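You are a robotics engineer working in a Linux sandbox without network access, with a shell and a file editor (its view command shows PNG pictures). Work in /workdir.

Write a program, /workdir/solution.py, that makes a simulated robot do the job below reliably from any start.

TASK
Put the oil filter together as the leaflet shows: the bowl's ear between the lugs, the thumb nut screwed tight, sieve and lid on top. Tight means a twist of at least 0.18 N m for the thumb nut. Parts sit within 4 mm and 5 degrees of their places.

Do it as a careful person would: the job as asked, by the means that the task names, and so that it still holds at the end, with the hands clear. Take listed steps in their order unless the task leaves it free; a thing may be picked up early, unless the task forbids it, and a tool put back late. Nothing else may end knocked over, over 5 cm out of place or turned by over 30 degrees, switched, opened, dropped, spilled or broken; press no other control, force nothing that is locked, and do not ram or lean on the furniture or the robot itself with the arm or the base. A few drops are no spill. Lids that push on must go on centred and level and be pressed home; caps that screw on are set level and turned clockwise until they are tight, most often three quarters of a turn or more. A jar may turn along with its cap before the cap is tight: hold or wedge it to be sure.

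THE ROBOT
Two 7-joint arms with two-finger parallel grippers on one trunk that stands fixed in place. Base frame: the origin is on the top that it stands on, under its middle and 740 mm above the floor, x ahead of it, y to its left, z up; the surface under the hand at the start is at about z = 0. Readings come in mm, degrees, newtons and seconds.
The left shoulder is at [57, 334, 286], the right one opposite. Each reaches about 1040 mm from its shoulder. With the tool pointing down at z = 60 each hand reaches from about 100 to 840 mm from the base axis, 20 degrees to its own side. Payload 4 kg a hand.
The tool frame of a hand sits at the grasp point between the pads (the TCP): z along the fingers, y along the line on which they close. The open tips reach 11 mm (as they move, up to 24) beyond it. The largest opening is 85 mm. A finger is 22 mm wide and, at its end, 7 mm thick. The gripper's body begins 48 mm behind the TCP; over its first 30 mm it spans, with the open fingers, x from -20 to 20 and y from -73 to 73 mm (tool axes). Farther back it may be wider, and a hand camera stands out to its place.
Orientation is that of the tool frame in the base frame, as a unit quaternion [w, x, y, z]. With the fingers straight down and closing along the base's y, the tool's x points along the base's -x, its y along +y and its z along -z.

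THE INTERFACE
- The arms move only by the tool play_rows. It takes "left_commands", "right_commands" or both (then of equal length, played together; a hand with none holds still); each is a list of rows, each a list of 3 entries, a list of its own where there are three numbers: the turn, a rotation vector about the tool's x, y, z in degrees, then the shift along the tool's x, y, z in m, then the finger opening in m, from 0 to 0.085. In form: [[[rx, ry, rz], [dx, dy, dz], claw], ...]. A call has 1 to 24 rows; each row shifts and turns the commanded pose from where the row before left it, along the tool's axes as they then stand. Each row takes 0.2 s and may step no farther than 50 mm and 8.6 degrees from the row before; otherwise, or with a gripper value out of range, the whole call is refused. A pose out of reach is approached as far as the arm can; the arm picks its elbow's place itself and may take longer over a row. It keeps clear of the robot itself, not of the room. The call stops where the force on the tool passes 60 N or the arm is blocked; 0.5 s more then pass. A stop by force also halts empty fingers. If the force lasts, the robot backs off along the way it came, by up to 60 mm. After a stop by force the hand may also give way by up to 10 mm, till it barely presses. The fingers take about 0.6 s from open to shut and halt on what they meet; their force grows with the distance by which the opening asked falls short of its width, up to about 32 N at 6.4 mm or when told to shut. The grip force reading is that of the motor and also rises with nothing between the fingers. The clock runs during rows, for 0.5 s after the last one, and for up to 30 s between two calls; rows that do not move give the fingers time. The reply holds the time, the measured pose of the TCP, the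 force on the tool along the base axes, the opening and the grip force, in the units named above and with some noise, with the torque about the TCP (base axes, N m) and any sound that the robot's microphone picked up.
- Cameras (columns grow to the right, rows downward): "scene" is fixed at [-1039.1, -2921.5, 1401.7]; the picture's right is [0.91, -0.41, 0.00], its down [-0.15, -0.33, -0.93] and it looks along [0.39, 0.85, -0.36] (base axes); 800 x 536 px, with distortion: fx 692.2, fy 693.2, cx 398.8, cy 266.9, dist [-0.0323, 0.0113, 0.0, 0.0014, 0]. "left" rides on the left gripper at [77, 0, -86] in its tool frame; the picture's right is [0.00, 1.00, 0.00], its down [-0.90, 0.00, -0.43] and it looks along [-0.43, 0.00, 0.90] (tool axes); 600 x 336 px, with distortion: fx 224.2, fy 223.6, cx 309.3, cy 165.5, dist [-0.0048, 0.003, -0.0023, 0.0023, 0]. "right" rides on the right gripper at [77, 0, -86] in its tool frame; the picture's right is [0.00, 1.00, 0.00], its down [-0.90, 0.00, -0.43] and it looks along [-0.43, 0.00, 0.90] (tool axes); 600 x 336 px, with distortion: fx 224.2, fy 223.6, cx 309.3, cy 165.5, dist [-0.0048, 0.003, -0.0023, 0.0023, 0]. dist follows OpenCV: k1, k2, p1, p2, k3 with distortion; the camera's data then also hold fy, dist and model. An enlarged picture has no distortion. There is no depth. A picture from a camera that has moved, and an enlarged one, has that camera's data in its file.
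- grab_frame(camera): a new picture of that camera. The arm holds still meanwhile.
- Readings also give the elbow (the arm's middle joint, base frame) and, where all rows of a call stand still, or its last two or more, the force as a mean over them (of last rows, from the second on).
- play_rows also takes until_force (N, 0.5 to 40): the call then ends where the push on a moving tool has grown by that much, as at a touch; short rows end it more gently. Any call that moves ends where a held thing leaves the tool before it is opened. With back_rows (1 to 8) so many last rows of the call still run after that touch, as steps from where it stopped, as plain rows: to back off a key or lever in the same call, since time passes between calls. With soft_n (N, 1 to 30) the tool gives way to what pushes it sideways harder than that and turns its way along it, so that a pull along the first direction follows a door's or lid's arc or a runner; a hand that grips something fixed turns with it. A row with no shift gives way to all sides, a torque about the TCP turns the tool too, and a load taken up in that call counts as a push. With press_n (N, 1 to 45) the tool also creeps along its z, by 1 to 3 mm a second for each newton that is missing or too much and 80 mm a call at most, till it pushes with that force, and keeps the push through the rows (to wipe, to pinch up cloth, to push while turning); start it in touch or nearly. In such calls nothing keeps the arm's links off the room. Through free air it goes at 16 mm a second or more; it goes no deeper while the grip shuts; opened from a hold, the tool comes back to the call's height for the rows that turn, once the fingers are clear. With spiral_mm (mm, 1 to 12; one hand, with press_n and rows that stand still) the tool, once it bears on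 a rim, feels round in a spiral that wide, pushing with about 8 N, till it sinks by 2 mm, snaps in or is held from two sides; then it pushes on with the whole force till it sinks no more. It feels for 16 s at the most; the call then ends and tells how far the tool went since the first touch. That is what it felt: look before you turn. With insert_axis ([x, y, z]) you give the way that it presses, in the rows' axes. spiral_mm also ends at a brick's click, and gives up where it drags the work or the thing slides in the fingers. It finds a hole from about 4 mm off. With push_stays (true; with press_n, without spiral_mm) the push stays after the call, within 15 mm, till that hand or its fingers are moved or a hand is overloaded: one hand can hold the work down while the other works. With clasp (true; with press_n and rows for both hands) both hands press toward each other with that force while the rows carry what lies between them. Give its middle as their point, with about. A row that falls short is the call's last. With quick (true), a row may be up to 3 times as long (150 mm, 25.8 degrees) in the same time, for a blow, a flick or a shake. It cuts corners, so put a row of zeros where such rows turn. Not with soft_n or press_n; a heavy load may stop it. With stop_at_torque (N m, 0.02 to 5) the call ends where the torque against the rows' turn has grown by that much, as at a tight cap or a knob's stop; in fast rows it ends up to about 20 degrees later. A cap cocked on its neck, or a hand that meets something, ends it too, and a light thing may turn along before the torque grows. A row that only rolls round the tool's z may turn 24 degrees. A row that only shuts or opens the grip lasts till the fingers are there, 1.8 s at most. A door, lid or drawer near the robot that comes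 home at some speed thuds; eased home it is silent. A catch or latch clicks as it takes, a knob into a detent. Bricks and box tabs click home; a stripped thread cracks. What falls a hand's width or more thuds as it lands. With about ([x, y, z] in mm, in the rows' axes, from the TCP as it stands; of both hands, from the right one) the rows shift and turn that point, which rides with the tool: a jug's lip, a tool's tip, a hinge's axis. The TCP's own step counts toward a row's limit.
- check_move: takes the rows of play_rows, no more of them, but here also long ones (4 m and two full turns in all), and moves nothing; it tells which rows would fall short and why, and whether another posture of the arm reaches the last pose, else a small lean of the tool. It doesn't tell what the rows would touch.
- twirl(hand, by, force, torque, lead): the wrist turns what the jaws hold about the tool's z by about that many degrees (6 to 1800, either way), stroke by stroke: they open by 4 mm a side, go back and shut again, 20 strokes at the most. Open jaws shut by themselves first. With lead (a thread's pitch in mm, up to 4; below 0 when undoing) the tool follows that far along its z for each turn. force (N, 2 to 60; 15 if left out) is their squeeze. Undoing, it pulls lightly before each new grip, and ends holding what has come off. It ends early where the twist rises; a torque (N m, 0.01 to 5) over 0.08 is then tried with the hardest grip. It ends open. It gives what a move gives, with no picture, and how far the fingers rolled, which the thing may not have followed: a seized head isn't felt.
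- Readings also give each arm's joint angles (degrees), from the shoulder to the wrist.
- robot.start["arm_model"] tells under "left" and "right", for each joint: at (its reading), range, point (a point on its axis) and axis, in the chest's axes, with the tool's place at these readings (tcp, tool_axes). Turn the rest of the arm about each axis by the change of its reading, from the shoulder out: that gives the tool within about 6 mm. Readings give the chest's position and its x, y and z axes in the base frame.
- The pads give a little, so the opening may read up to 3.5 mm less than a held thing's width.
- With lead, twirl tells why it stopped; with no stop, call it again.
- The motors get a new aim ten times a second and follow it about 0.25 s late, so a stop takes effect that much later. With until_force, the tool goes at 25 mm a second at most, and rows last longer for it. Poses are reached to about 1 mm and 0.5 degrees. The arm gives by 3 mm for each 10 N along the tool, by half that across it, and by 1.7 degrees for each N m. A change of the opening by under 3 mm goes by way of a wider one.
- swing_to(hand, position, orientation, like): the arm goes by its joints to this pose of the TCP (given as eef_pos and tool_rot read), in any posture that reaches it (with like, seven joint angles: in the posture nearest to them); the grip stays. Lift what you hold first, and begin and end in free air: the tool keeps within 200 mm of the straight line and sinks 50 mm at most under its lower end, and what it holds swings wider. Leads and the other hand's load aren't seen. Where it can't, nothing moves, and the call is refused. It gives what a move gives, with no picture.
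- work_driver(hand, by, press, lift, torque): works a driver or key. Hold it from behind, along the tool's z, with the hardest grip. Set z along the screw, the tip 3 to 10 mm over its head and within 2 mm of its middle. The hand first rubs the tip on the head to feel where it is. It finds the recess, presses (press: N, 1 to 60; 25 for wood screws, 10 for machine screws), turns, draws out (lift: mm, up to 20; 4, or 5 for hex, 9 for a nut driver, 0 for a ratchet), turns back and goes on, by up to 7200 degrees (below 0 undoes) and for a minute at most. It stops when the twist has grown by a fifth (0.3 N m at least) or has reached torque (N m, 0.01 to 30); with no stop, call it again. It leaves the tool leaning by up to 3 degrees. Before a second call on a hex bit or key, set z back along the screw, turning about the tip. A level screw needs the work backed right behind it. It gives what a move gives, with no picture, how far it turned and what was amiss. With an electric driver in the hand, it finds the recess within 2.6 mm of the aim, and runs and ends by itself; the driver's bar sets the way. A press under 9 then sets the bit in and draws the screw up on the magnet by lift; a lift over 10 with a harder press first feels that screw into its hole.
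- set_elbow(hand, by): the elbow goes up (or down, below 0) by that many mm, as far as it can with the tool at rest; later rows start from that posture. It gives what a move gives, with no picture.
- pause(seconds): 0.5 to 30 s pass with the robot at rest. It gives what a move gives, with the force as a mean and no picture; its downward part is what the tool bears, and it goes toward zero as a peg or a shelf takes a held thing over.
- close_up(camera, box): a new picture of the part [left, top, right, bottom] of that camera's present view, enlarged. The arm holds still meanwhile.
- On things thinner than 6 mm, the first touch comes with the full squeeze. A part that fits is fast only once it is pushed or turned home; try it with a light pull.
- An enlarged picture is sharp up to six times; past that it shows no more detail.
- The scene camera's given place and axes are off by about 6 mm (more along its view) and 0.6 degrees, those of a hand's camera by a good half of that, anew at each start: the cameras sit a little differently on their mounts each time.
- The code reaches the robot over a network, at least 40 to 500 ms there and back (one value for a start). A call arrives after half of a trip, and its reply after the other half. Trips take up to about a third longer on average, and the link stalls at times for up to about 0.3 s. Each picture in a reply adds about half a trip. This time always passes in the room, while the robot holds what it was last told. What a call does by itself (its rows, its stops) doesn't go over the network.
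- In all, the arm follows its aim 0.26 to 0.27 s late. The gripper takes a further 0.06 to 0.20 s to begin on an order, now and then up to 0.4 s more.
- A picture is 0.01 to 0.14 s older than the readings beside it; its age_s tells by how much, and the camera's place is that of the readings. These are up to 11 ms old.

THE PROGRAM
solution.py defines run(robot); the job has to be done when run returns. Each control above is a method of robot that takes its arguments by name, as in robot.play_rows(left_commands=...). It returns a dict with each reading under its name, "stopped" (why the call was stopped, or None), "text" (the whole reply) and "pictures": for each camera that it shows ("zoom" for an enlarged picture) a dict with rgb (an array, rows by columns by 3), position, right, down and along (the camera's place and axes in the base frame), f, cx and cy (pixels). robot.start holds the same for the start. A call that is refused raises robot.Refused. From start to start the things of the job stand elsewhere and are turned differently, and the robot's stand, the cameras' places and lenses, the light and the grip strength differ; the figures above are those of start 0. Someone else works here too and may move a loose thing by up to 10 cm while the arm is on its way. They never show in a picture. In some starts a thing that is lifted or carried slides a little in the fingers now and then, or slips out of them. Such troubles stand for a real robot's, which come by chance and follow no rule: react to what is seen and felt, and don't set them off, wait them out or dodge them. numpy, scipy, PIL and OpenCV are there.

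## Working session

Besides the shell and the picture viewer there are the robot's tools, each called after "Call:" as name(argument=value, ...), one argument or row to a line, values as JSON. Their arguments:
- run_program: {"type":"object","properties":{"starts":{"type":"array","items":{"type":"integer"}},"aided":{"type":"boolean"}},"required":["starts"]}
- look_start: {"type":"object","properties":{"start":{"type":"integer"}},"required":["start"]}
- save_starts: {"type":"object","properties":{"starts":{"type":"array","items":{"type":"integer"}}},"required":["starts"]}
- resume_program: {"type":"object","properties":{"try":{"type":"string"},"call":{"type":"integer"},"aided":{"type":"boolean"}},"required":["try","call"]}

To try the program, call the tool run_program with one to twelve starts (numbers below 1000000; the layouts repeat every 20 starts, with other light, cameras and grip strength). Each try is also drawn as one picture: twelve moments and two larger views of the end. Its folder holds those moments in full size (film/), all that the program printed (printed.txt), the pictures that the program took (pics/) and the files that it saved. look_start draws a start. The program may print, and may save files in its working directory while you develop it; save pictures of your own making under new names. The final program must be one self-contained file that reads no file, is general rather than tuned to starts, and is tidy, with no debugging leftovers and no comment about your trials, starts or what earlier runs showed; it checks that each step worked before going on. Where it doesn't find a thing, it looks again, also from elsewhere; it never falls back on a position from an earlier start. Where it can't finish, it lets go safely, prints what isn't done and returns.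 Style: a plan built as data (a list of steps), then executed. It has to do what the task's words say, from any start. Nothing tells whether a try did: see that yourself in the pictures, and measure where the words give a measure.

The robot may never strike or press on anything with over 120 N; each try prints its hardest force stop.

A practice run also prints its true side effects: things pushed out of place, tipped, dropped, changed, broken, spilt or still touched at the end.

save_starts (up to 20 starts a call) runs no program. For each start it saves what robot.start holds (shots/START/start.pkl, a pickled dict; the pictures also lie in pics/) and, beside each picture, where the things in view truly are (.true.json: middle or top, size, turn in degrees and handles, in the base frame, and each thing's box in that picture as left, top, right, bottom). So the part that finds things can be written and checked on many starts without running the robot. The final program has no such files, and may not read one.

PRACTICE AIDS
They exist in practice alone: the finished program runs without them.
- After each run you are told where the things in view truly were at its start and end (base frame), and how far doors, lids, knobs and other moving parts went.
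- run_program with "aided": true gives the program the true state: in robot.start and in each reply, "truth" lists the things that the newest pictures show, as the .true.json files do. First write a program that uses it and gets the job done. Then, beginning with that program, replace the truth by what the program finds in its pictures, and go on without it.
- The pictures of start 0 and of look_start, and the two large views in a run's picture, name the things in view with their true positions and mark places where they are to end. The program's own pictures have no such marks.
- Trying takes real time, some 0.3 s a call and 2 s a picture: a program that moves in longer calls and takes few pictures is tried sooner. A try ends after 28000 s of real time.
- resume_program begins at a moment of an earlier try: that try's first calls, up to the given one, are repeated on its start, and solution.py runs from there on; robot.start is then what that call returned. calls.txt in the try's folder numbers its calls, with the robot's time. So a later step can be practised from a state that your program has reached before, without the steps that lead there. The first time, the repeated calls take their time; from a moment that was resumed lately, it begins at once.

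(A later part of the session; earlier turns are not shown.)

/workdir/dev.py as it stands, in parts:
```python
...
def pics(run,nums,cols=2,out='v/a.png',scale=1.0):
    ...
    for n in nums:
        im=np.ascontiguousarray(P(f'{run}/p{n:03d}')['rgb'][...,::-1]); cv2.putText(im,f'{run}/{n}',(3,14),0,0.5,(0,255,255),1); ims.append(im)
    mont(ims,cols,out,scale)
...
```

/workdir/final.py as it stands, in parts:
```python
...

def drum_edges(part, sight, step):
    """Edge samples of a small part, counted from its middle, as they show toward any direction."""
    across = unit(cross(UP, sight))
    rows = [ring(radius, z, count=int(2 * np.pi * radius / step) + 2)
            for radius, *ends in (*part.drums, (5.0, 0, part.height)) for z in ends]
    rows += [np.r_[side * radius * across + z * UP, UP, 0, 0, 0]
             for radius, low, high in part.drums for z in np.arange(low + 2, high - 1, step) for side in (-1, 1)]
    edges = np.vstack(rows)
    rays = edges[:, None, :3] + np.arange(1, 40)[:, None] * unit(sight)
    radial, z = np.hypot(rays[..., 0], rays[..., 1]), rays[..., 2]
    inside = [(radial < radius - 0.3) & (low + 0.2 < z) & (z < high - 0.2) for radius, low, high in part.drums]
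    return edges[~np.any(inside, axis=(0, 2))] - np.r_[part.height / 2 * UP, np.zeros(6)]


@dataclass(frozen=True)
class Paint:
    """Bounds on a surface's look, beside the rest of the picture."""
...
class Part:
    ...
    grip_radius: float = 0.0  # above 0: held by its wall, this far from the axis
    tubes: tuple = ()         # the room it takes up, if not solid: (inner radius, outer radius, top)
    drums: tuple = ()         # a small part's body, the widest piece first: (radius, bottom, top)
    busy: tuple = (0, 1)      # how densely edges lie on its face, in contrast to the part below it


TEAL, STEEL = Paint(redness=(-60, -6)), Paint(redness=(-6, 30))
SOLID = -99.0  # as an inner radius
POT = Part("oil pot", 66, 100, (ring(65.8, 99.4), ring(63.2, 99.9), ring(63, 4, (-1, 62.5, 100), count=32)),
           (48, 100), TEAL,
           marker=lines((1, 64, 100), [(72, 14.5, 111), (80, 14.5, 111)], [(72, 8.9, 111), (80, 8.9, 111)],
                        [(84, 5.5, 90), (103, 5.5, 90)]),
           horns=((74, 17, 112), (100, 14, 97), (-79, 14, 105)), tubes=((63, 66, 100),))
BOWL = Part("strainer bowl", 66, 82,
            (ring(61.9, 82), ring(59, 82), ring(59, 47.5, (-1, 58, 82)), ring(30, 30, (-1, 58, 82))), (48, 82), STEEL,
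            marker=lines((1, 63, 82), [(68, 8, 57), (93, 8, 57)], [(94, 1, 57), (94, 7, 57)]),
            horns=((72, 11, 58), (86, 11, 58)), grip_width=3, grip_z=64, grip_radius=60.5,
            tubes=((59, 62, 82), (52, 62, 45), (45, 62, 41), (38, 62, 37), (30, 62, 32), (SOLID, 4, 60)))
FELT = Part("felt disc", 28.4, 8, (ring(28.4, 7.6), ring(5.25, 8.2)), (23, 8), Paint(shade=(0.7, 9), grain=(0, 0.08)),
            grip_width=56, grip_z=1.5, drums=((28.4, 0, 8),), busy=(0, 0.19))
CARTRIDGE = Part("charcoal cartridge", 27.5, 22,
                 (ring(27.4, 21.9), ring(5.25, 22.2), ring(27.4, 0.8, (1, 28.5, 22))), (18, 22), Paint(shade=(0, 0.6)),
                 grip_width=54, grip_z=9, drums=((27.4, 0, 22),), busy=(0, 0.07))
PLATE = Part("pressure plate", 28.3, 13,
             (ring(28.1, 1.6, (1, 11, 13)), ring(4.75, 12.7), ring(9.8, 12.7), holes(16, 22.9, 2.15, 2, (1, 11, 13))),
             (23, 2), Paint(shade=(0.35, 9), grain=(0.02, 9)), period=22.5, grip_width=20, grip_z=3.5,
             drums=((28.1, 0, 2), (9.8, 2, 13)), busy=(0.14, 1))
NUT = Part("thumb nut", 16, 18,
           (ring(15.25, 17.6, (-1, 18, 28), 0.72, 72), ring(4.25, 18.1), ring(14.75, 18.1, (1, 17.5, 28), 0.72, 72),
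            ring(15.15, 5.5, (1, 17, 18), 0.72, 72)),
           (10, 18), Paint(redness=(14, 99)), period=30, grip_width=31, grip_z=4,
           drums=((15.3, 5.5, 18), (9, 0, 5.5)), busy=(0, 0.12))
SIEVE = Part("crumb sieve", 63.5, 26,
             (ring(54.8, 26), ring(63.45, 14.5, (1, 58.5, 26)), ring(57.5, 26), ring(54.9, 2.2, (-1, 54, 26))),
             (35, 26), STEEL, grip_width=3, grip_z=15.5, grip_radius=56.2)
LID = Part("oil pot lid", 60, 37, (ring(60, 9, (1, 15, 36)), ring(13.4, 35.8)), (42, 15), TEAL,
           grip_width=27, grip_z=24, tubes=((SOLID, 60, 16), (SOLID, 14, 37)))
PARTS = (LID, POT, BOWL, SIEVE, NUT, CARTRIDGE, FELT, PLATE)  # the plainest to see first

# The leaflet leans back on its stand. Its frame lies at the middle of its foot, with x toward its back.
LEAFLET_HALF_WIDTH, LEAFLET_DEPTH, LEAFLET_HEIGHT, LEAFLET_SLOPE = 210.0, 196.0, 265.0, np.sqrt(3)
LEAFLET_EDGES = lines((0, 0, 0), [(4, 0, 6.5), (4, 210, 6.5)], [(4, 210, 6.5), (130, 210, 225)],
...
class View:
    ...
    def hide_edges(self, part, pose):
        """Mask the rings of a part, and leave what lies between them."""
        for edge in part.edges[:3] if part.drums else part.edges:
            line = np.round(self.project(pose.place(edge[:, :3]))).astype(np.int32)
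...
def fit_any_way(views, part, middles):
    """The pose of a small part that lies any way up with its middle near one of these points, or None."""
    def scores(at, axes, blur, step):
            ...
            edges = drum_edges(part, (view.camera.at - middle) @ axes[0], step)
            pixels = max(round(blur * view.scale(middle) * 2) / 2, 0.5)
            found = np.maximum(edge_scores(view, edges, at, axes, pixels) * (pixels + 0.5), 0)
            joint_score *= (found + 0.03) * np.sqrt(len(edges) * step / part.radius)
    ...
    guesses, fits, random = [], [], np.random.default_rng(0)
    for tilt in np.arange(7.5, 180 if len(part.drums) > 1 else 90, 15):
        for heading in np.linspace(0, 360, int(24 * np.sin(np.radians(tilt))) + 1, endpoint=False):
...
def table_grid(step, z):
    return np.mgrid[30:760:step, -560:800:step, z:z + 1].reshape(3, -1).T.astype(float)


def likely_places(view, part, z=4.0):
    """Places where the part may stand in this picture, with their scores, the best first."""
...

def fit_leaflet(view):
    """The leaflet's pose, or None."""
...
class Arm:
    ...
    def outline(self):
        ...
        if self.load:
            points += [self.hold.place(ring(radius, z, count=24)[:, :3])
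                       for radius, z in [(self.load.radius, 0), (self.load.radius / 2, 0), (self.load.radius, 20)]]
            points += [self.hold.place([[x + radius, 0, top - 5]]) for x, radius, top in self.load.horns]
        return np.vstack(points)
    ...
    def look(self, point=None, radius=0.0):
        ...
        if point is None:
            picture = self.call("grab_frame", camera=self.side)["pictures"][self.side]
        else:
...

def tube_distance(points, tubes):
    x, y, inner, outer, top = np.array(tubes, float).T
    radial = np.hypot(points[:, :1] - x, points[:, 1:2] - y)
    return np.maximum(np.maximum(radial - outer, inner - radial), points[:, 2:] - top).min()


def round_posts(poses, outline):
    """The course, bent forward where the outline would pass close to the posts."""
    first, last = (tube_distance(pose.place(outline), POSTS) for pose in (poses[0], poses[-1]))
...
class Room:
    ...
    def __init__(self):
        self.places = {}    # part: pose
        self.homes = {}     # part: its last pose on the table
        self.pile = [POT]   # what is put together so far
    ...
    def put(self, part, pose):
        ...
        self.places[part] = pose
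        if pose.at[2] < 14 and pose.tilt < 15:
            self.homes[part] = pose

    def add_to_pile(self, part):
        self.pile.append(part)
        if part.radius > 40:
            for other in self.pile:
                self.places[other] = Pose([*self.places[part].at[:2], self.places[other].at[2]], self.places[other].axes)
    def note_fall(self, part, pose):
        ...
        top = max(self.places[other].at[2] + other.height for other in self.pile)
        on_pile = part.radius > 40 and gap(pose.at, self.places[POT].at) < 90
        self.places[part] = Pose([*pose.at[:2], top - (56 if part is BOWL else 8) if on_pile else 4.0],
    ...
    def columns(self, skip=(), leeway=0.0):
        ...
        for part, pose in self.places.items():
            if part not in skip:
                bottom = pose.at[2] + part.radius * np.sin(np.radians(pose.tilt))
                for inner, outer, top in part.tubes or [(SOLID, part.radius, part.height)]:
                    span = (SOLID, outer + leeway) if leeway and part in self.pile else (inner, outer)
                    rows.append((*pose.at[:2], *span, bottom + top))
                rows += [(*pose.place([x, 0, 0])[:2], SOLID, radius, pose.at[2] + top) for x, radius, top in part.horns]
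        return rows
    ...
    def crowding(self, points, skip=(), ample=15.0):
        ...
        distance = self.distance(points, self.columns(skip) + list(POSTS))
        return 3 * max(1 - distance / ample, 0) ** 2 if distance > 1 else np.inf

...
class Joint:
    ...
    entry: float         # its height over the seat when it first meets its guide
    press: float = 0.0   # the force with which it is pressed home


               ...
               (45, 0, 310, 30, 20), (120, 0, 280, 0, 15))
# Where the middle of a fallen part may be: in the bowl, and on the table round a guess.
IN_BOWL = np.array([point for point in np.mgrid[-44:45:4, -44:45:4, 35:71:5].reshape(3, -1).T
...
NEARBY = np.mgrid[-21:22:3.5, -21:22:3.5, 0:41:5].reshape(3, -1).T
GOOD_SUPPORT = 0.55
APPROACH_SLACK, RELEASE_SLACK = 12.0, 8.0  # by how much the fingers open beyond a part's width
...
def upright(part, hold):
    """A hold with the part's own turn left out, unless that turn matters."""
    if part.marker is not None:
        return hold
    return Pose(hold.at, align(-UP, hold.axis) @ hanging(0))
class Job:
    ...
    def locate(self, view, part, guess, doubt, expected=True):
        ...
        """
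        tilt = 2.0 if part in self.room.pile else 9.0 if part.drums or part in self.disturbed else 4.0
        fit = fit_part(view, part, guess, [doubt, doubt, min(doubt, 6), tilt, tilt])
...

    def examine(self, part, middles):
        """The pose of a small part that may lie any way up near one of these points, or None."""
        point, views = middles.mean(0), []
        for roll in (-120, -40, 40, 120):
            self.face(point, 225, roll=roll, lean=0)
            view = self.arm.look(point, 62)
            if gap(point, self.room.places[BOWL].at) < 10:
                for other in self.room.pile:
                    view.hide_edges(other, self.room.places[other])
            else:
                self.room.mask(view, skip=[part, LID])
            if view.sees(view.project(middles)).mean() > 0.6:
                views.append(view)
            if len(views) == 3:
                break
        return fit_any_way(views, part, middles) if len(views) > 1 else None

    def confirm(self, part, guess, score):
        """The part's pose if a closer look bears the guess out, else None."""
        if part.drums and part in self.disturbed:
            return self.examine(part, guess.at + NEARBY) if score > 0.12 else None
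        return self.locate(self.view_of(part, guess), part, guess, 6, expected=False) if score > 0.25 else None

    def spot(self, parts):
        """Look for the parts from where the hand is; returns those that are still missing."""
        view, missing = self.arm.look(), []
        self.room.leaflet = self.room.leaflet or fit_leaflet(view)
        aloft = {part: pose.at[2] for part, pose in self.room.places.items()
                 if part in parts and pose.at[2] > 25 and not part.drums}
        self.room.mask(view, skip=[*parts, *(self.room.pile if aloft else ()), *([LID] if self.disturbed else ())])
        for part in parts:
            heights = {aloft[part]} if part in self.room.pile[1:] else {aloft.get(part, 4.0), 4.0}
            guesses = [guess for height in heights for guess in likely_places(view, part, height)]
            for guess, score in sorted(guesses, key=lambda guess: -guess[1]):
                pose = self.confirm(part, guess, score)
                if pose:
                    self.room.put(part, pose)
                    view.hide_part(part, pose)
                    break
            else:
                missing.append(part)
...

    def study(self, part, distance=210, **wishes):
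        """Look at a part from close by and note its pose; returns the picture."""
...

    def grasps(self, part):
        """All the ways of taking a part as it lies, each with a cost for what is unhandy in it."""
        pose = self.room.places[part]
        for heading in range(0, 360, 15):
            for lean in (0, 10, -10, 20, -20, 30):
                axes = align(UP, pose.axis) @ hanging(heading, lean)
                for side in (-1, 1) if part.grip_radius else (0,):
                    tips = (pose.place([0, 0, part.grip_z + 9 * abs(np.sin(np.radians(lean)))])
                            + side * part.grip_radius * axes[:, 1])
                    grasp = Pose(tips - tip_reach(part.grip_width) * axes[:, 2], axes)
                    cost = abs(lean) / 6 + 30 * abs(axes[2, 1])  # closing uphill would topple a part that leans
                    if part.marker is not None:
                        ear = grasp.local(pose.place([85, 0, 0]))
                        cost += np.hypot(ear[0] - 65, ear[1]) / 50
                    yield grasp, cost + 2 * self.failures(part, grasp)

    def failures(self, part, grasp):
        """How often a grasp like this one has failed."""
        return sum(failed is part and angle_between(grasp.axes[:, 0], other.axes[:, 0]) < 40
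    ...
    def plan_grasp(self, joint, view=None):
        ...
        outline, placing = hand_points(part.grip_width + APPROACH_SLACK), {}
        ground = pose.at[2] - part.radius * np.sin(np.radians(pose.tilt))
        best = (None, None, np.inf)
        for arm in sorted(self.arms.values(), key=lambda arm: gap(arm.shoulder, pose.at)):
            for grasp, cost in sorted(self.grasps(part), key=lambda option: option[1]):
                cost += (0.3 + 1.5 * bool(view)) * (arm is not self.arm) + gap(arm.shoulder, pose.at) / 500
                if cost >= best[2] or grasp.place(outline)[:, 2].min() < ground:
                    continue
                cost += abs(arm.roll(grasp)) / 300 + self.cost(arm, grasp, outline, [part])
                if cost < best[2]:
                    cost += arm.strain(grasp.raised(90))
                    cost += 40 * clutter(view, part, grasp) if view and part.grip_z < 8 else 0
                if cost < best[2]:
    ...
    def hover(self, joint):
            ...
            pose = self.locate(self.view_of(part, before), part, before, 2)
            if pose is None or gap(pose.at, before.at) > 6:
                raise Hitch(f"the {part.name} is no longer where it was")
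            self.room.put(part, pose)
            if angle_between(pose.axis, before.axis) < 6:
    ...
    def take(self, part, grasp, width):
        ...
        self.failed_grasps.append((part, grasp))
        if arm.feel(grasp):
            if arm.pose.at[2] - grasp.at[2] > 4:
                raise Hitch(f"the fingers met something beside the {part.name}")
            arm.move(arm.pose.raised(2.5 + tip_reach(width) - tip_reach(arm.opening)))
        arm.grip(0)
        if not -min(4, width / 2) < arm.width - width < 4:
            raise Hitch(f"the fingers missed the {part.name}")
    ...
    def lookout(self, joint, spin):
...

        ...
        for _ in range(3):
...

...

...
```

```bash
cd /workdir && rm -rf src_bak2 && cp -r src src_bak2 && cat sub.py && cat > e11.py <<'EOF'
from sub import *
# ---- parts
between('b_parts','def drum_edges','@dataclass(frozen=True)\nclass Paint','''def drum_edges(part, sight, step):
    """Edge samples of a part's body, counted from its middle, as they show toward any direction."""
    across = unit(cross(UP, sight))
    rows = [ring(radius, z, count=int(2 * np.pi * radius / step) + 2)
            for radius, *ends in (*part.drums, (part.bore, 0, part.height)) if radius for z in ends]
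    rows += [np.r_[side * radius * across + z * UP, UP, 0, 0, 0]
             for radius, low, high in part.drums for z in np.arange(low + 2, high - 1, step) for side in (-1, 1)]
    edges = np.vstack(rows)
    rays = edges[:, None, :3] + np.linspace(1, 1.5 * part.radius, 40)[:, None] * unit(sight)
    radial, z = np.hypot(rays[..., 0], rays[..., 1]), rays[..., 2]
    inside = [(radial < radius - 0.3) & (low + 0.2 < z) & (z < high - 0.2) for radius, low, high in part.drums]
    return edges[~np.any(inside, axis=(0, 2))] - np.r_[part.height / 2 * UP, np.zeros(6)]


''')
between('b_parts','    tubes: tuple = ()','# The leaflet leans back','''    tubes: tuple = ()         # the room it takes up, if not solid: (inner radius, outer radius, top)
    drums: tuple = ()         # its body, the widest piece first: (radius, bottom, top)
    bore: float = 0.0         # the radius of its hole or mouth
    tipped: tuple = ()        # how it lies once it has fallen over: tilt, and height of its middle
    busy: tuple = (0, 1)      # how densely edges lie on its face, in contrast to the part below it

    @property
    def small(self):
        """Whether it goes on the stud, inside the bowl."""
        return self.radius < 40

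    def middle(self, pose):
        return pose.place([0, 0, self.height / 2])

    def ground(self, pose):
        """The height of its lowest point."""
        return min(pose.place(ring(radius, z)[:, :3])[:, 2].min() for radius, *ends in self.drums for z in ends)


TEAL, STEEL = Paint(redness=(-60, -6)), Paint(redness=(-6, 30))
SOLID = -99.0  # as an inner radius
POT = Part(
    "oil pot", 66, 100, (ring(65.8, 99.4), ring(63.2, 99.9), ring(63, 4, (-1, 62.5, 100), count=32)), (48, 100), TEAL,
    marker=lines((1, 64, 100), [(72, 14.5, 111), (80, 14.5, 111)], [(72, 8.9, 111), (80, 8.9, 111)],
                 [(84, 5.5, 90), (103, 5.5, 90)]),
    horns=((74, 17, 112), (100, 14, 97), (-79, 14, 105)), tubes=((63, 66, 100),))
BOWL = Part(
    "strainer bowl", 66, 82, (ring(61.9, 82), ring(59, 82), ring(59, 47.5, (-1, 58, 82)), ring(30, 30, (-1, 58, 82))),
    (48, 82), STEEL, marker=lines((1, 63, 82), [(68, 8, 57), (93, 8, 57)], [(94, 1, 57), (94, 7, 57)]),
    horns=((72, 11, 58), (86, 11, 58)), grip_width=3, grip_z=64, grip_radius=60.5,
    tubes=((59, 62, 82), (52, 62, 45), (45, 62, 41), (38, 62, 37), (30, 62, 32), (SOLID, 4, 60)),
    drums=((62, 45, 82), (32.5, 0, 28)), bore=59, tipped=(58, 49))
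FELT = Part(
    "felt disc", 28.4, 8, (ring(28.4, 7.6), ring(5.25, 8.2)), (23, 8), Paint(shade=(0.7, 9), grain=(0, 0.08)),
    grip_width=56, grip_z=1.5, drums=((28.4, 0, 8),), bore=5.25, tipped=(80, 29), busy=(0, 0.19))
CARTRIDGE = Part(
    "charcoal cartridge", 27.5, 22, (ring(27.4, 21.9), ring(5.25, 22.2), ring(27.4, 0.8, (1, 28.5, 22))),
    (18, 22), Paint(shade=(0, 0.6)),
    grip_width=54, grip_z=9, drums=((27.4, 0, 22),), bore=5.25, tipped=(90, 28), busy=(0, 0.05))
PLATE = Part(
    "pressure plate", 28.3, 13,
    (ring(28.1, 1.6, (1, 11, 13)), ring(4.75, 12.7), ring(9.8, 12.7), holes(16, 22.9, 2.15, 2, (1, 11, 13))),
    (23, 2), Paint(shade=(0.35, 9), grain=(0.02, 9)), period=22.5,
    grip_width=20, grip_z=3.5, drums=((28.1, 0, 2), (9.8, 2, 13)), bore=4.75, tipped=(149, 12), busy=(0.14, 1))
NUT = Part(
    "thumb nut", 16, 18,
    (ring(15.25, 17.6, (-1, 18, 28), 0.72, 72), ring(4.25, 18.1), ring(14.75, 18.1, (1, 17.5, 28), 0.72, 72),
     ring(15.15, 5.5, (1, 17, 18), 0.72, 72)), (10, 18), Paint(redness=(14, 99)), period=30,
    grip_width=31, grip_z=4, drums=((15.3, 5.5, 18), (9, 0, 5.5)), bore=4.25, tipped=(90, 17), busy=(0, 0.12))
SIEVE = Part(
    "crumb sieve", 63.5, 26,
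    (ring(54.8, 26), ring(63.45, 14.5, (1, 58.5, 26)), ring(57.5, 26), ring(54.9, 2.2, (-1, 54, 26))), (35, 26), STEEL,
    grip_width=3, grip_z=15.5, grip_radius=56.2, drums=((63.45, 12, 14.5), (57.5, 0, 26)), bore=54.8)
LID = Part(
    "oil pot lid", 60, 37, (ring(60, 9, (1, 15, 36)), ring(13.4, 35.8)), (42, 15), TEAL,
    grip_width=27, grip_z=24, tubes=((SOLID, 60, 16), (SOLID, 14, 37)), drums=((60, 7, 9), (13.4, 28, 36), (53, 0, 7)))
PARTS = (LID, POT, BOWL, SIEVE, NUT, CARTRIDGE, FELT, PLATE)  # the plainest to see first

''')
# ---- vision
sub('c_view',"part.edges[:3] if part.drums else part.edges","part.edges[:3] if part.small else part.edges")
sub('c_view','''"""The pose of a small part that lies any way up with its middle near one of these points, or None."""''','''"""The pose of a part that lies any way up with its middle near one of these points, or None."""''')
sub('c_view',"max(round(blur * view.scale(middle) * 2) / 2, 0.5)\n            found = np.max","max(round(blur * view.scale(middles[len(middles) // 2]) * 2) / 2, 0.5)\n            found = np.max")
between('c_view','def likely_places','def fit_leaflet','''def likely_places(view, part, z=4.0, axes=np.eye(3)):
    """Poses that the part may have in this picture, turned like this, with their scores, the best first."""
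    step = 2.0 if part is NUT else 3.0
    edges = np.vstack([edge[::len(edge) // count] for edge, count in zip(part.edges, (28, 8))])
    if axes[2, 2] < 0.9:
        edges = drum_edges(part, axes[2], part.radius / 2.5) + np.r_[part.height / 2 * UP, np.zeros(6)]
    blur = max(round(2 * 0.7 * step * view.focal[0] / (view.camera.at[2] - part.height)) / 2, 1.0)
    grid = table_grid(step, z)
    grid = grid[view.sees(view.project(grid + axes[:, 2] * part.face[1]))]
    places, scores = [], []
    for at in np.array_split(grid, len(grid) // 8000 + 1):
        at = at[painted_as(view, part, at, axes[None])] if len(at) else at
        if len(at):
            places.append(at)
            scores.append(edge_scores(view, edges, at, axes[None], blur) * (blur + 0.5))
    found = []
    if places:
        places, scores = np.vstack(places), np.concatenate(scores)
        while len(found) < 3 and scores.max() > 0:
            best = np.argmax(scores)
            found.append((Pose(places[best], axes), scores[best]))
            scores = np.where(np.linalg.norm(places - places[best], axis=1) < part.radius, 0, scores)
    return found


def likely_tipped(view, part):
    """The same for a part that has fallen over, whichever way."""
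    tilt, height = part.tipped
    ways = [turn(tilt * level(heading)) for heading in range(0, 360, 20)]
    return [guess for axes in ways for guess in likely_places(view, part, height - axes[2, 2] * part.height / 2, axes)]


''')
sub('c_view',"return np.mgrid[30:760:step, -560:800:step, z:z + 1].reshape(3, -1).T.astype(float)","return np.mgrid[30:760:step, -560:800:step, :1].reshape(3, -1).T + z * UP")
# ---- room
between('e_room','def tube_distance','def round_posts','''def tube_distance(points, tubes):
    """How far a body with these points keeps from upright tubes: outside each, inside it or over it."""
    x, y, inner, outer, top = np.array(tubes, float).T
    radial, above = np.hypot(points[:, :1] - x, points[:, 1:2] - y), points[:, 2:] - top
    return np.maximum(np.maximum(radial - outer, above).min(0), np.maximum(inner - radial, above).min(0)).min()


''')
sub('e_room','''        if pose.at[2] < 14 and pose.tilt < 15:
            self.homes[part] = pose
''','''        self.homes.setdefault(part, pose)
''')
sub('e_room',"# part: its last pose on the table","# part: where it was first found")
sub('e_room',"        if part.radius > 40:\n            for other","        if not part.small:\n            for other")
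sub('e_room',"on_pile = part.radius > 40 and gap","on_pile = not part.small and gap")
sub('e_room',"return 3 * max(1 - distance / ample, 0) ** 2 if distance > 1 else np.inf","return np.interp(distance / ample, [0, 0.3, 0.6, 1], [7, 1.5, 0.5, 0]) if distance > 1 else np.inf")
between('e_room','            if part not in skip:\n                bottom','                rows += [(*pose.place([x, 0, 0])','''            if part not in skip:
                rise = part.radius * np.sin(np.radians(pose.tilt))
                for inner, outer, top in part.tubes or [(SOLID, part.radius, part.height)]:
                    span = (SOLID, outer + leeway) if leeway and part in self.pile else (inner, outer)
                    rows.append((*part.middle(pose)[:2], *span, pose.at[2] + rise + top))
''')
EOF
python3 e11.py && grep -n "radius [<>] 40\|\.drums" src/[d-f]*.py
```

```text
def sub(f,a,b):
    f='/workdir/src/'+f; s=open(f).read(); assert s.count(a)==1,(f,s.count(a),a); open(f,'w').write(s.replace(a,b))
def between(f,a,b,new):
    f='/workdir/src/'+f; s=open(f).read(); i=s.index(a); j=s.index(b,i) if b else len(s); open(f,'w').write(s[:i]+new+s[j:])Traceback (most recent call last):
  File "/workdir/e11.py", line 3, in <module>
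    between('b_parts','def drum_edges','@dataclass(frozen=True)\nclass Paint','''def drum_edges(part, sight, step):
    ~~~~~~~^^^^^^^^^^^^^^^^^^^^^^^^^^^^^^^^^^^^^^^^^^^^^^^^^^^^^^^^^^^^^^^^^^^^^^^^^^^^^^^^^^^^^^^^^^^^^^^^^^^^^^^^
        """Edge samples of a part's body, counted from its middle, as they show toward any direction."""
        ^^^^^^^^^^^^^^^^^^^^^^^^^^^^^^^^^^^^^^^^^^^^^^^^^^^^^^^^^^^^^^^^^^^^^^^^^^^^^^^^^^^^^^^^^^^^^^^^
    ...<11 lines>...
    
    
    ''')
    ^^^^
  File "/workdir/sub.py", line 4, in between
    f='/workdir/src/'+f; s=open(f).read(); i=s.index(a); j=s.index(b,i) if b else len(s); open(f,'w').write(s[:i]+new+s[j:])
                           ~~~~^^^
FileNotFoundError: [Errno 2] No such file or directory: '/workdir/src/b_parts'
```

```bash
cd /workdir && sed -i "s#f='/workdir/src/'+f;#f='/workdir/src/'+f.removesuffix('.py')+'.py';#" sub.py && python3 e11.py && cat > e12.py <<'EOF'
from sub import *
F='f_job'
sub(F,'''    press: float = 0.0   # the force with which it is pressed home
''','''    spiral: float = 0.0  # how far it may feel round for its guide
    press: float = 0.0   # the force with which it is pressed home
''')
between(F,'# Where the middle of a fallen part may be','GOOD_SUPPORT','''# Where the middle of a fallen part may be: in the bowl, and round a guess.
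IN_BOWL = np.array([point for point in np.mgrid[-54:55:4.5, -54:55:4.5, 35:91:5].reshape(3, -1).T
                    if np.hypot(*point[:2]) < max(46, point[2] - 30)])
NEARBY = np.mgrid[-21:22:3.5, -21:22:3.5, -15:21:5].reshape(3, -1).T
''')
between(F,'        tilt = 2.0 if part in self.room.pile','        if part.marker is not None:\n            turned = fit_spin(view, part, fit.pose)','''        tilt = 2.0 if part in self.room.pile else 9.0 if part.small or part in self.disturbed else 4.0
        fit = fit_part(view, part, guess, [doubt, doubt, min(doubt, 6), tilt, tilt])
        if fit.support < GOOD_SUPPORT or fit.seen < 0.35:
            return None
        if not (expected and fit.support > 0.65 or painted_as(view, part, fit.pose.at[None], fit.pose.axes[None])[0]):
            return None
        if fit.pose.tilt < (3.5 if part.small else 2.5):
            fit = fit_part(view, part, fit.pose.levelled(part.height), [0.5, 0.5, 1, 0, 0])
''')
between(F,'    def examine(self','    def study(self','''    def examine(self, part, middles):
        """The pose of a part that may lie any way up near one of these points, or None."""
        point, views = middles.mean(0), []
        for roll in (-120, -40, 40, 120):
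            self.face(point, 200 + part.radius, roll=roll, lean=0)
            view = self.arm.look(point, max(part.radius, 28) + 36)
            if gap(point, self.room.places[POT].at) < 50 + part.radius and point[2] > 60:
                for other in self.room.pile:
                    view.hide_edges(other, self.room.places[other])
            else:
                self.room.mask(view, skip=[part, LID])
            if view.sees(view.project(middles)).mean() > 0.6:
                views.append(view)
            if len(views) == 3:
                break
        return fit_any_way(views, part, middles) if len(views) > 1 else None

    def confirm(self, part, guess, score):
        """The part's pose if a closer look bears the guess out, else None."""
        if part in self.disturbed:
            return self.examine(part, part.middle(guess) + NEARBY) if score > 0.12 else None
        return self.locate(self.view_of(part, guess), part, guess, 6, expected=False) if score > 0.25 else None

    def spot(self, parts):
        """Look for the parts from where the hand is; returns those that are still missing."""
        view, missing = self.arm.look(), []
        self.room.leaflet = self.room.leaflet or fit_leaflet(view)
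        aloft = {part: pose.at[2] for part, pose in self.room.places.items()
                 if part in parts and pose.at[2] > 35 and not part.small}
        self.room.mask(view, skip=[*parts, *(self.room.pile if aloft else ()), *([LID] if self.disturbed else ())])
        for part in parts:
            heights = {aloft[part]} if part in self.room.pile[1:] else {aloft.get(part, 4.0), 4.0}
            guesses = [guess for height in heights for guess in likely_places(view, part, height)]
            if part in self.disturbed and part.tipped:
                guesses += likely_tipped(view, part)
            for guess, score in best_apart(part, guesses):
                pose = self.confirm(part, guess, score)
                if pose:
                    self.room.put(part, pose)
                    view.hide_part(part, pose)
                    break
            else:
                missing.append(part)
        return missing

    def search_near(self, parts):
        """Look for the parts round their last places; returns those that are still missing."""
        for part, roll in product([part for part in parts if part in self.room.places], (-60, 60)):
            if part in parts:
                self.face(self.room.places[part].at, 380, roll=roll)
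                parts = self.spot(parts)
        return parts

    def search_table(self, parts):
        for side, place, distance, lean in STATIONS:
            if not parts and self.room.leaflet:
                break
            self.use(self.arms[side])
            self.arm.grip(85)
            self.travel(facing(np.r_[place, 0.0], distance, 0, lean))
            parts = self.spot(parts)
        if parts or not self.room.leaflet:
            raise Hitch("can't find the " + ", ".join([part.name for part in parts] or ["leaflet"]))

    def search(self, parts):
        self.search_table(self.search_near(parts))

''')
sub('c_view','''def fit_leaflet(view):''','''def best_apart(part, guesses):
    """The three best (pose, score) guesses that lie apart from each other."""
    best = []
    for pose, score in sorted(guesses, key=lambda guess: -guess[1]):
        if all(gap(part.middle(pose), part.middle(other)) > 20 for other, _ in best):
            best.append((pose, score))
    return best[:3]


def fit_leaflet(view):''')
between(F,'    def grasps(self, part):','    def failures(self','''    def grasps(self, part):
        """All the ways of taking a part as it lies, each with a cost for what is unhandy in it."""
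        pose = self.room.places[part]
        outline, ground = hand_points(part.grip_width + APPROACH_SLACK), part.ground(pose)
        for heading, lean in product(range(0, 360, 15), (0, 10, -10, 20, -20, 30, -30)):
            axes = align(UP, pose.axis) @ hanging(heading + bearing(pose.axis) * (pose.tilt > 15), lean)
            for side in (-1, 1) if part.grip_radius else (0,):
                tips = (pose.place([0, 0, part.grip_z + 9 * abs(np.sin(np.radians(lean)))])
                        + side * part.grip_radius * axes[:, 1])
                grasp = Pose(tips - tip_reach(part.grip_width) * axes[:, 2], axes)
                cost = abs(lean) / 6 + 30 * abs(axes[2, 1])  # closing uphill would topple a part that leans
                if part.marker is not None and pose.tilt < 15:
                    ear = grasp.local(pose.place([85, 0, 0]))
                    cost += np.hypot(ear[0] - 65, ear[1]) / 50
                if grasp.place(outline)[:, 2].min() > ground:
                    yield grasp, cost + 2 * self.failures(part, grasp)

''')
sub(F,'''        ground = pose.at[2] - part.radius * np.sin(np.radians(pose.tilt))
        best = (None, None, np.inf)
''','''        options, best = sorted(self.grasps(part), key=lambda option: option[1]), (None, None, np.inf)
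''')
sub(F,'''            for grasp, cost in sorted(self.grasps(part), key=lambda option: option[1]):''','''            for grasp, cost in options:''')
sub(F,'''                if cost >= best[2] or grasp.place(outline)[:, 2].min() < ground:
                    continue
                cost += abs(arm.roll(grasp)) / 300 + self.cost(arm, grasp, outline, [part])
''','''                if cost < best[2]:
                    cost += abs(arm.roll(grasp)) / 300 + self.cost(arm, grasp, outline, [part])
''')
sub(F,'''            if pose is None or gap(pose.at, before.at) > 6:
''','''            if pose is None or gap(pose.at, before.at) > 6:
                self.failed_grasps.append((part, grasp))
''')
between(F,'        if arm.feel(grasp):\n            if arm.pose.at[2] - grasp.at[2] > 4','        arm.grip(0)\n        if not -min','''        if arm.feel(grasp):
            if np.linalg.norm(arm.pose.at - grasp.at) > 4.5:
                raise Hitch(f"the fingers met something beside the {part.name}")
            arm.move(arm.pose.raised(2.5 + tip_reach(width) - tip_reach(arm.opening)))
''')
sub(F,"for side in [0] if part.radius < 40 else","for side in [0] if part.small else")
between(F,'    def line_up(self','    def assemble(self','''    def line_up(self, joint, spin):
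        """Hold the part just over its guide; returns whether the way there was free."""
        arm, base = self.arm, joint.base
        self.travel(self.over_seat(joint, spin, joint.entry + 25))
        if arm.feel(self.over_seat(joint, spin, joint.entry + 5), step=5):
            return False
        for _ in range(3):
            if joint.part.small:
                view = self.view_of(base, self.room.places[base], margin=8)
                view.hide_part(joint.part, view.tool @ arm.hold)
                pose = self.locate(view, base, self.room.places[base], 1.5)
                if pose is None:
                    return False
                self.room.put(base, pose)
            self.check_hold()
            start, goal = arm.pose, self.over_seat(joint, spin, joint.entry + 5)
            arm.move(goal)
            if gap(start.at, goal.at) < 1.5:
                break
        return True

    def insert(self, joint, spin):
        """Lower the part onto its guide; returns whether it went on."""
        arm, part = self.arm, joint.part
        lowest, enough = -4.0, 2.5
        if joint.entry > 20:  # it slides down the rest of the stud by itself; the knuckles stay out of the bowl
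            hand = self.room.places[BOWL].local(
                self.over_seat(joint, spin, 0).place(hand_points(part.grip_width + RELEASE_SLACK)))
            too_wide = hand[np.hypot(hand[:, 0], hand[:, 1]) > BOWL.bore - 3]
            lowest = np.clip(BOWL.height + 3 - too_wide[:, 2].min(), lowest, joint.entry - THREADED)
            enough = joint.entry - THREADED / 2

        def is_on():
            return (arm.pose @ arm.hold).at[2] - self.seat(joint).at[2] < enough

        arm.feel(self.over_seat(joint, spin, lowest), step=1.5)
        if joint.spiral and not is_on():
            arm.play([STILL] * 3, press_n=8, spiral_mm=joint.spiral)
            if part is NUT:
                self.check_hold()
        return is_on()

    def place(self, joint):
        arm, part = self.arm, joint.part
        spin, cost = self.best_spin(arm, joint, arm.hold, 130 if part is NUT else arm.roll(arm.pose))
        if cost == np.inf:
            raise Hitch(f"the {part.name} can't be set in place as it is held")
        for offset in (0, 2, -2, 0, 4, -4):  # an ear that has met a lug is tried to either side
            self.sight_base(joint, spin)
            if self.line_up(joint, spin + offset) and self.insert(joint, spin + offset):
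                break
            arm.move(arm.pose.raised(20), step=10)
        else:
            raise Hitch(f"the {part.name} won't go on")
        if joint.press:
            arm.play([STILL] * 5, press_n=joint.press)
        if part is NUT:
            self.stroke((arm.pose @ arm.hold).at)
        arm.release(part.grip_width + RELEASE_SLACK)
        self.room.places[part] = self.seat(joint)
        arm.move(arm.pose.raised(45), step=15)

    def is_home(self, joint, pose):
        seat = self.seat(joint)
        return (np.linalg.norm(pose.at - seat.at) < 6 and abs(pose.at[2] - seat.at[2]) < 3 and pose.tilt < 2.5
                and (joint.part.marker is None or abs(wrap(pose.spin - seat.spin)) < 8))

    def sits(self, joint, agree=any):
        """Whether the part is seen in its place; a small one in any or in all of three views."""
        part = joint.part
        if part.small:
            return agree(shows_face(self.study(BOWL, distance=170, roll=roll, lean=0), part, self.seat(joint))
                         for roll in (None, -70, 70))
        self.study(part)
        return self.is_home(joint, self.room.places[part])

''')
between(F,'    def rim_grasps(self','    # ----------------------------------------------------------- screwing','''    def rim_grasps(self, part):
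        """The ways of taking a small part by its rim, however it lies; those that help to right it cost less."""
        pose, (radius, low, high) = self.room.places[part], part.drums[0]
        outline, ground = hand_points(2 * radius), part.ground(pose)
        for angle in range(0, 360, 15):
            across = align(UP, pose.axis) @ level(bearing(pose.axis) + angle)
            for lean in range(-60, 61, 10) if abs(across[2]) < 0.2 else ():
                axes = align(level(bearing(across)), across) @ hanging(bearing(across) + 90, lean)
                nearest = (pose.place([0, 0, (low + high) / 2])
                           - (high - low) / 2 * abs(pose.axis @ axes[:, 2]) * axes[:, 2])
                for depth, shift in product((2.5, 5, 10), (0, -4, 4, -8, 8)):
                    grasp = Pose(nearest + axes @ [shift, 0, depth - tip_reach(2 * radius)], axes)
                    if grasp.place(outline)[:, 2].min() > ground + 1:
                        yield grasp, (angle_between(-grasp.axis, pose.axis) / 20 + 8 / depth + abs(shift) / 8
                                      + 10 * abs(across[2]) + 2 * self.failures(part, grasp))

    def set_upright(self, part):
        """Take a part that lies askew or in the bowl, and put it on the table as upright as can be."""
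        pose, plans = self.room.places[part], []
        ways = [(self.grasps, part.grip_width, pose.axis)] * int(pose.tilt < 70)
        ways += [(self.rim_grasps, 2 * part.drums[0][0], UP)] * part.small
        for (grasps, width, approach), arm in product(ways, self.arms.values()):
            outline = np.vstack([hand_points(width), hand_points(width + RELEASE_SLACK)])
            grasp, cost = self.cheapest(arm, grasps(part), outline, [part], ample=6)
            plans.append((cost + (arm is not self.arm), arm, grasp, width, approach))
        cost, arm, grasp, width, approach = min(plans, key=lambda plan: plan[0], default=[np.inf] * 5)
        if cost == np.inf:
            raise Hitch(f"no hand can get at the {part.name} as it lies")
        self.use(arm)
        arm.grip(width + (RELEASE_SLACK if part.small else 2 * APPROACH_SLACK))
        self.travel(grasp.shifted(approach * (part.radius + 15 if approach is UP else part.height - part.grip_z + 15)))
        self.take(part, grasp, width)
        self.let_go()

    def find_again(self, joint):
        """Find a part that may have fallen; returns whether it is in its place."""
        part = joint.part
        missing = self.search_near([part])
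        if missing and part.small:
            self.study(BOWL)
            pose = self.examine(part, self.room.places[BOWL].place(IN_BOWL))
            if np.linalg.norm(pose.at - self.seat(joint).at) < 4.5 if pose else self.sits(joint, all):
                self.room.put(part, self.seat(joint))
                return True
            if pose:
                self.room.put(part, pose)
                return False
        self.search_table(missing)
        return not part.small and np.linalg.norm(self.room.places[part].at - self.seat(joint).at) < 6 and self.sits(joint)

    def recover(self, joint):
        """Returns whether a part is in its place after a hitch. If not, it is left fit to be picked."""
        part = joint.part
        for _ in range(4):
            if self.find_again(joint):
                return True
            pose = self.room.places[part]
            if pose.tilt < 15 and not (part.small and pose.at[2] > 35):
                return False
            self.set_upright(part)
        raise Hitch(f"the {part.name} won't stand upright")

''')
between(F,'    def set_down(self):','    def let_go(self','''    def set_down(self):
        """Put the held part on the table, or down where it is if no way there is open."""
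        arm, part = self.arm, self.arm.load
        for _ in range(3):
            pose, _ = self.cheapest(arm, self.ways_down(), arm.outline(), [part], ample=30)
            with suppress(Hitch):
                if pose:
                    self.travel(pose.raised(15))
                break
            if not arm.load:
                return
        arm.feel(arm.pose.raised(-arm.pose.place(arm.outline())[:, 2].min() - 3), step=3)
        self.room.places[part] = arm.pose @ arm.hold

''')
sub(F,"Joint(NUT, BOWL, seat=54, entry=6)","Joint(NUT, BOWL, seat=54, entry=6, spiral=3.5)")
sub(F,"Joint(SIEVE, BOWL, seat=70.5, entry=11.5)","Joint(SIEVE, BOWL, seat=70.5, entry=11.5, spiral=3.5)")
sub(F,"Joint(LID, SIEVE, seat=18, entry=8, press=12)","Joint(LID, SIEVE, seat=18, entry=8, spiral=3.5, press=12)")
between('d_arm','            points += [self.hold.place(ring(radius, z, count=24)[:, :3])','            points += [self.hold.place([[x + radius','''            rings = [(radius, z) for radius, *ends in self.load.drums for z in ends] + [(self.load.radius / 2, 0)]
            points += [self.hold.place(ring(radius, z, count=24)[:, :3]) for radius, z in rings]
''')
EOF
python3 e12.py && ./mk.sh && grep -n "radius [<>] 40\|\.drums" src/[d-f]*.py
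```

```text
src/d_arm.py:71:            rings = [(radius, z) for radius, *ends in self.load.drums for z in ends] + [(self.load.radius / 2, 0)]
src/f_job.py:486:        pose, (radius, low, high) = self.room.places[part], part.drums[0]
src/f_job.py:504:        ways += [(self.rim_grasps, 2 * part.drums[0][0], UP)] * part.small
```

```bash
cd /workdir && cat > e13.py <<'EOF'
from sub import *
between('f_job','    def confirm(self','    def spot(self','''    def confirm(self, part, guess, score):
        """The part's pose if a closer look bears the guess out, else None."""
        pose, disturbed = None, part in self.disturbed
        if score > 0.25 and guess.tilt < 15 and not (part.small and disturbed):
            pose = self.locate(self.view_of(part, guess), part, guess, 6, expected=False)
        if pose is None and disturbed and score > 0.15:
            pose = self.examine(part, part.middle(guess) + NEARBY)
        return pose

''')
sub('c_view',"180 if len(part.drums) > 1 else 90","180 if part in (PLATE, NUT) else 90")
EOF
python3 e13.py; ./mk.sh; cat > t_tip.py <<'EOF'
exec(open('/workdir/dev.py').read())
exec(open('/workdir/src/e_room.py').read())
def masked(v,skip):
    room=Room(); room.leaflet=None
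    for t in v.p['truth']:
        if t['name'] in BYNAME and BYNAME[t['name']] not in skip and t['tilt']<20: room.places[BYNAME[t['name']]]=true_pose(t)
        if 'leaflet' in t['name']: room.leaflet=Pose([t['centre'][0]-98,t['centre'][1],0])
    room.mask(v); return v
def rep(f,part,hide=False):
    v=masked(V(f),[] if hide else [part]); t=[t for t in v.p['truth'] if t['name']==part.name]
    t0=time.time(); up=likely_places(v,part); tp=likely_tipped(v,part)
    d=lambda g: [(round(float(s),2),round(p.tilt),int(np.linalg.norm(part.middle(p)-t[0]['centre'])) if t else '-') for p,s in g]
    print(f,part.name[:6],'hidden' if hide else t and t[0]['tilt'],'up',d(best_apart(part,up)),'tipped',d(best_apart(part,tp)),f'{time.time()-t0:.0f}s',flush=True)
if __name__=='__main__':
    for n in (103,107): rep(f'024_start122/p{n:03d}',BOWL)
    import re
    def frames(run): return [int(re.search(r'#(\d+)',l).group(1)) for l in open(f'runs/{run}/log.txt') if 'grab_frame' in l]
    for n in frames('024_start124')[:4]+frames('024_start124')[-1:]: rep(f'024_start124/p{n:03d}',CARTRIDGE,n<120)
    for n in frames('024_start131')[-4:]: rep(f'024_start131/p{n:03d}',NUT)
    for run in ('024_start121','024_start127'):
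        for n in frames(run)[:4:2]:
            for p in (BOWL,FELT,PLATE,NUT): rep(f'{run}/p{n:03d}',p,True)
EOF
python3 t_tip.py
```

```text
024_start122/p103 strain 58 up [(0.15, 0, 123), (0.13, 0, 306), (0.12, 0, 463)] tipped [(0.17, 58, 217), (0.16, 58, 23), (0.15, 58, 156)] 24s
024_start122/p107 strain 58 up [(0.17, 0, 118), (0.14, 0, 307), (0.14, 0, 105)] tipped [(0.16, 58, 29), (0.15, 58, 20), (0.15, 58, 235)] 26s
024_start124/p005 charco hidden up [(0.05, 0, 567), (0.01, 0, 400), (0.0, 0, 424)] tipped [(0.31, 90, 412), (0.28, 90, 692), (0.27, 90, 385)] 8s
024_start124/p007 charco hidden up [(0.22, 0, 569), (0.19, 0, 318), (0.17, 0, 304)] tipped [(0.22, 90, 609), (0.18, 90, 305), (0.17, 90, 537)] 8s
024_start124/p042 charco hidden up [(0.06, 0, 548), (0.01, 0, 430)] tipped [(0.37, 90, 410), (0.29, 90, 665), (0.28, 90, 360)] 8s
024_start124/p049 charco hidden up [(0.24, 0, 557), (0.19, 0, 316), (0.19, 0, 302)] tipped [(0.2, 90, 610), (0.19, 90, 301), (0.19, 90, 543)] 7s
024_start124/p060 charco hidden up [(0.11, 0, 478), (0.07, 0, 680), (0.03, 0, 695)] tipped [(0.23, 90, 644), (0.21, 90, 664), (0.17, 90, 494)] 7s
024_start131/p742 thumb  0 up [(0.59, 0, 4)] tipped [(0.16, 90, 23), (0.14, 90, 23), (0.14, 90, 23)] 16s
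024_start131/p766 thumb  90 up [(0.21, 0, 5)] tipped [(0.36, 90, 1), (0.05, 90, 20)] 17s
024_start131/p790 thumb  0 up [(0.61, 0, 4)] tipped [(0.17, 90, 24), (0.15, 90, 24), (0.14, 90, 24)] 15s
024_start131/p812 thumb  90 up [(0.22, 0, 5)] tipped [(0.33, 90, 1), (0.08, 90, 20), (0.07, 90, 20)] 16s
024_start121/p006 strain hidden up [(0.25, 0, 291), (0.25, 0, 335), (0.23, 0, 403)] tipped [(0.41, 58, 842), (0.36, 58, 868), (0.35, 58, 833)] 51s
024_start121/p006 felt d hidden up [(0.19, 0, 699), (0.18, 0, 530), (0.18, 0, 542)] tipped [(0.57, 80, 177), (0.56, 80, 177), (0.5, 80, 182)] 25s
024_start121/p006 pressu hidden up [(0.27, 0, 530), (0.19, 0, 474), (0.18, 0, 353)] tipped [(0.39, 149, 526), (0.33, 149, 487), (0.3, 149, 617)] 19s
024_start121/p006 thumb  hidden up [(0.22, 0, 392), (0.21, 0, 393), (0.2, 0, 414)] tipped [(0.37, 90, 408), (0.33, 90, 474), (0.32, 90, 492)] 26s
024_start121/p044 strain hidden up [(0.24, 0, 293), (0.23, 0, 338), (0.23, 0, 496)] tipped [(0.4, 58, 892), (0.39, 58, 868), (0.38, 58, 847)] 48s
024_start121/p044 felt d hidden up [(0.2, 0, 697), (0.19, 0, 674), (0.18, 0, 529)] tipped [(0.46, 80, 369), (0.44, 80, 683), (0.42, 80, 645)] 25s
024_start121/p044 pressu hidden up [(0.26, 0, 527), (0.18, 0, 468), (0.17, 0, 710)] tipped [(0.36, 149, 520), (0.32, 149, 485), (0.3, 149, 694)] 19s
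024_start121/p044 thumb  hidden up [(0.2, 0, 396), (0.2, 0, 425), (0.19, 0, 401)] tipped [(0.33, 90, 468), (0.3, 90, 415), (0.29, 90, 495)] 26s
024_start127/p006 strain hidden up [(0.22, 0, 845), (0.2, 0, 635), (0.19, 0, 935)] tipped [(0.22, 58, 646), (0.22, 58, 816), (0.2, 58, 640)] 36s
024_start127/p006 felt d hidden up [(0.18, 0, 301), (0.17, 0, 580), (0.17, 0, 509)] tipped [(0.52, 80, 209), (0.49, 80, 198), (0.47, 80, 389)] 22s
024_start127/p006 pressu hidden up [(0.17, 0, 449), (0.16, 0, 176), (0.16, 0, 414)] tipped [(0.22, 149, 391), (0.21, 149, 430), (0.21, 149, 308)] 14s
024_start127/p006 thumb  hidden up [(0.24, 0, 367), (0.21, 0, 350), (0.21, 0, 336)] tipped [(0.33, 90, 350), (0.25, 90, 312), (0.25, 90, 335)] 15s
024_start127/p048 strain hidden up [(0.24, 0, 866), (0.23, 0, 880), (0.2, 0, 923)] tipped [(0.28, 58, 887), (0.22, 58, 911), (0.22, 58, 635)] 28s
024_start127/p048 felt d hidden up [(0.21, 0, 508), (0.19, 0, 231), (0.18, 0, 59)] tipped [(0.33, 80, 560), (0.32, 80, 167), (0.3, 80, 85)] 12s
024_start127/p048 pressu hidden up [(0.26, 0, 343), (0.18, 0, 381), (0.16, 0, 598)] tipped [(0.4, 149, 338), (0.37, 149, 553), (0.32, 149, 361)] 5s
024_start127/p048 thumb  hidden up [(0.23, 0, 356), (0.21, 0, 373), (0.21, 0, 341)] tipped [(0.26, 90, 383), (0.26, 90, 356), (0.25, 90, 367)] 8s
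```

```bash
cd /workdir && cat > t_tip2.py <<'EOF'
exec(open('/workdir/dev.py').read())
src=open('/workdir/src/c_view.py').read(); exec(src[src.index('def fit_any_way'):src.index('def fit_mount')].replace("return pose @ Pose(-part.height / 2 * UP) if score > 0.6 else None","print('score',score); return pose @ Pose(-part.height / 2 * UP)"))
NEARBY = np.mgrid[-21:22:3.5, -21:22:3.5, -15:21:5].reshape(3, -1).T
views=[V(f'024_start122/p{k:03d}') for k in (100,103,107)]
t=[t for t in views[-1].p['truth'] if t['name']==BOWL.name][0]; print(t)
p=fit_any_way(views,BOWL,np.array([160,643,49.])+NEARBY); print(BOWL.middle(p),p.tilt,p.axis,BOWL.ground(p))
pickle.dump((p.at,p.axes),open('v/tip.pkl','wb'))
ims=[]
for v in views:
    S=3; im=cv2.resize(v.rgb[...,::-1],None,fx=S,fy=S,interpolation=cv2.INTER_CUBIC)
    e=drum_edges(BOWL,(v.camera.at-BOWL.middle(p))@p.axes,3)[:,:3]+41*UP
    px=(v.project(p.place(e))+0.5)*S
    for u,w in px: cv2.circle(im,(int(u),int(w)),1,(0,255,0),-1)
    c=px.mean(0).astype(int); r=int(np.ptp(px,axis=0).max()*0.65); im=cv2.copyMakeBorder(im,r,r,r,r,0)[c[1]:c[1]+2*r,c[0]:c[0]+2*r]; ims.append(cv2.resize(im,(560,560)))
cv2.imwrite('v/a.png',np.hstack(ims))
EOF
python3 t_tip2.py
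```

```text
{'name': 'strainer bowl', 'centre': [172.0, 646.0, 44.0], 'size': [161.0, 131.0, 82.0], 'yaw': 23.0, 'tilt': 58, 'foot_top_z': [-58.0, 146.0]}
score 1.6175586683478538
[160.87 641.51  48.19] 58.575900048680175 [-0.12  0.85  0.52] -2.6270476493681088
```

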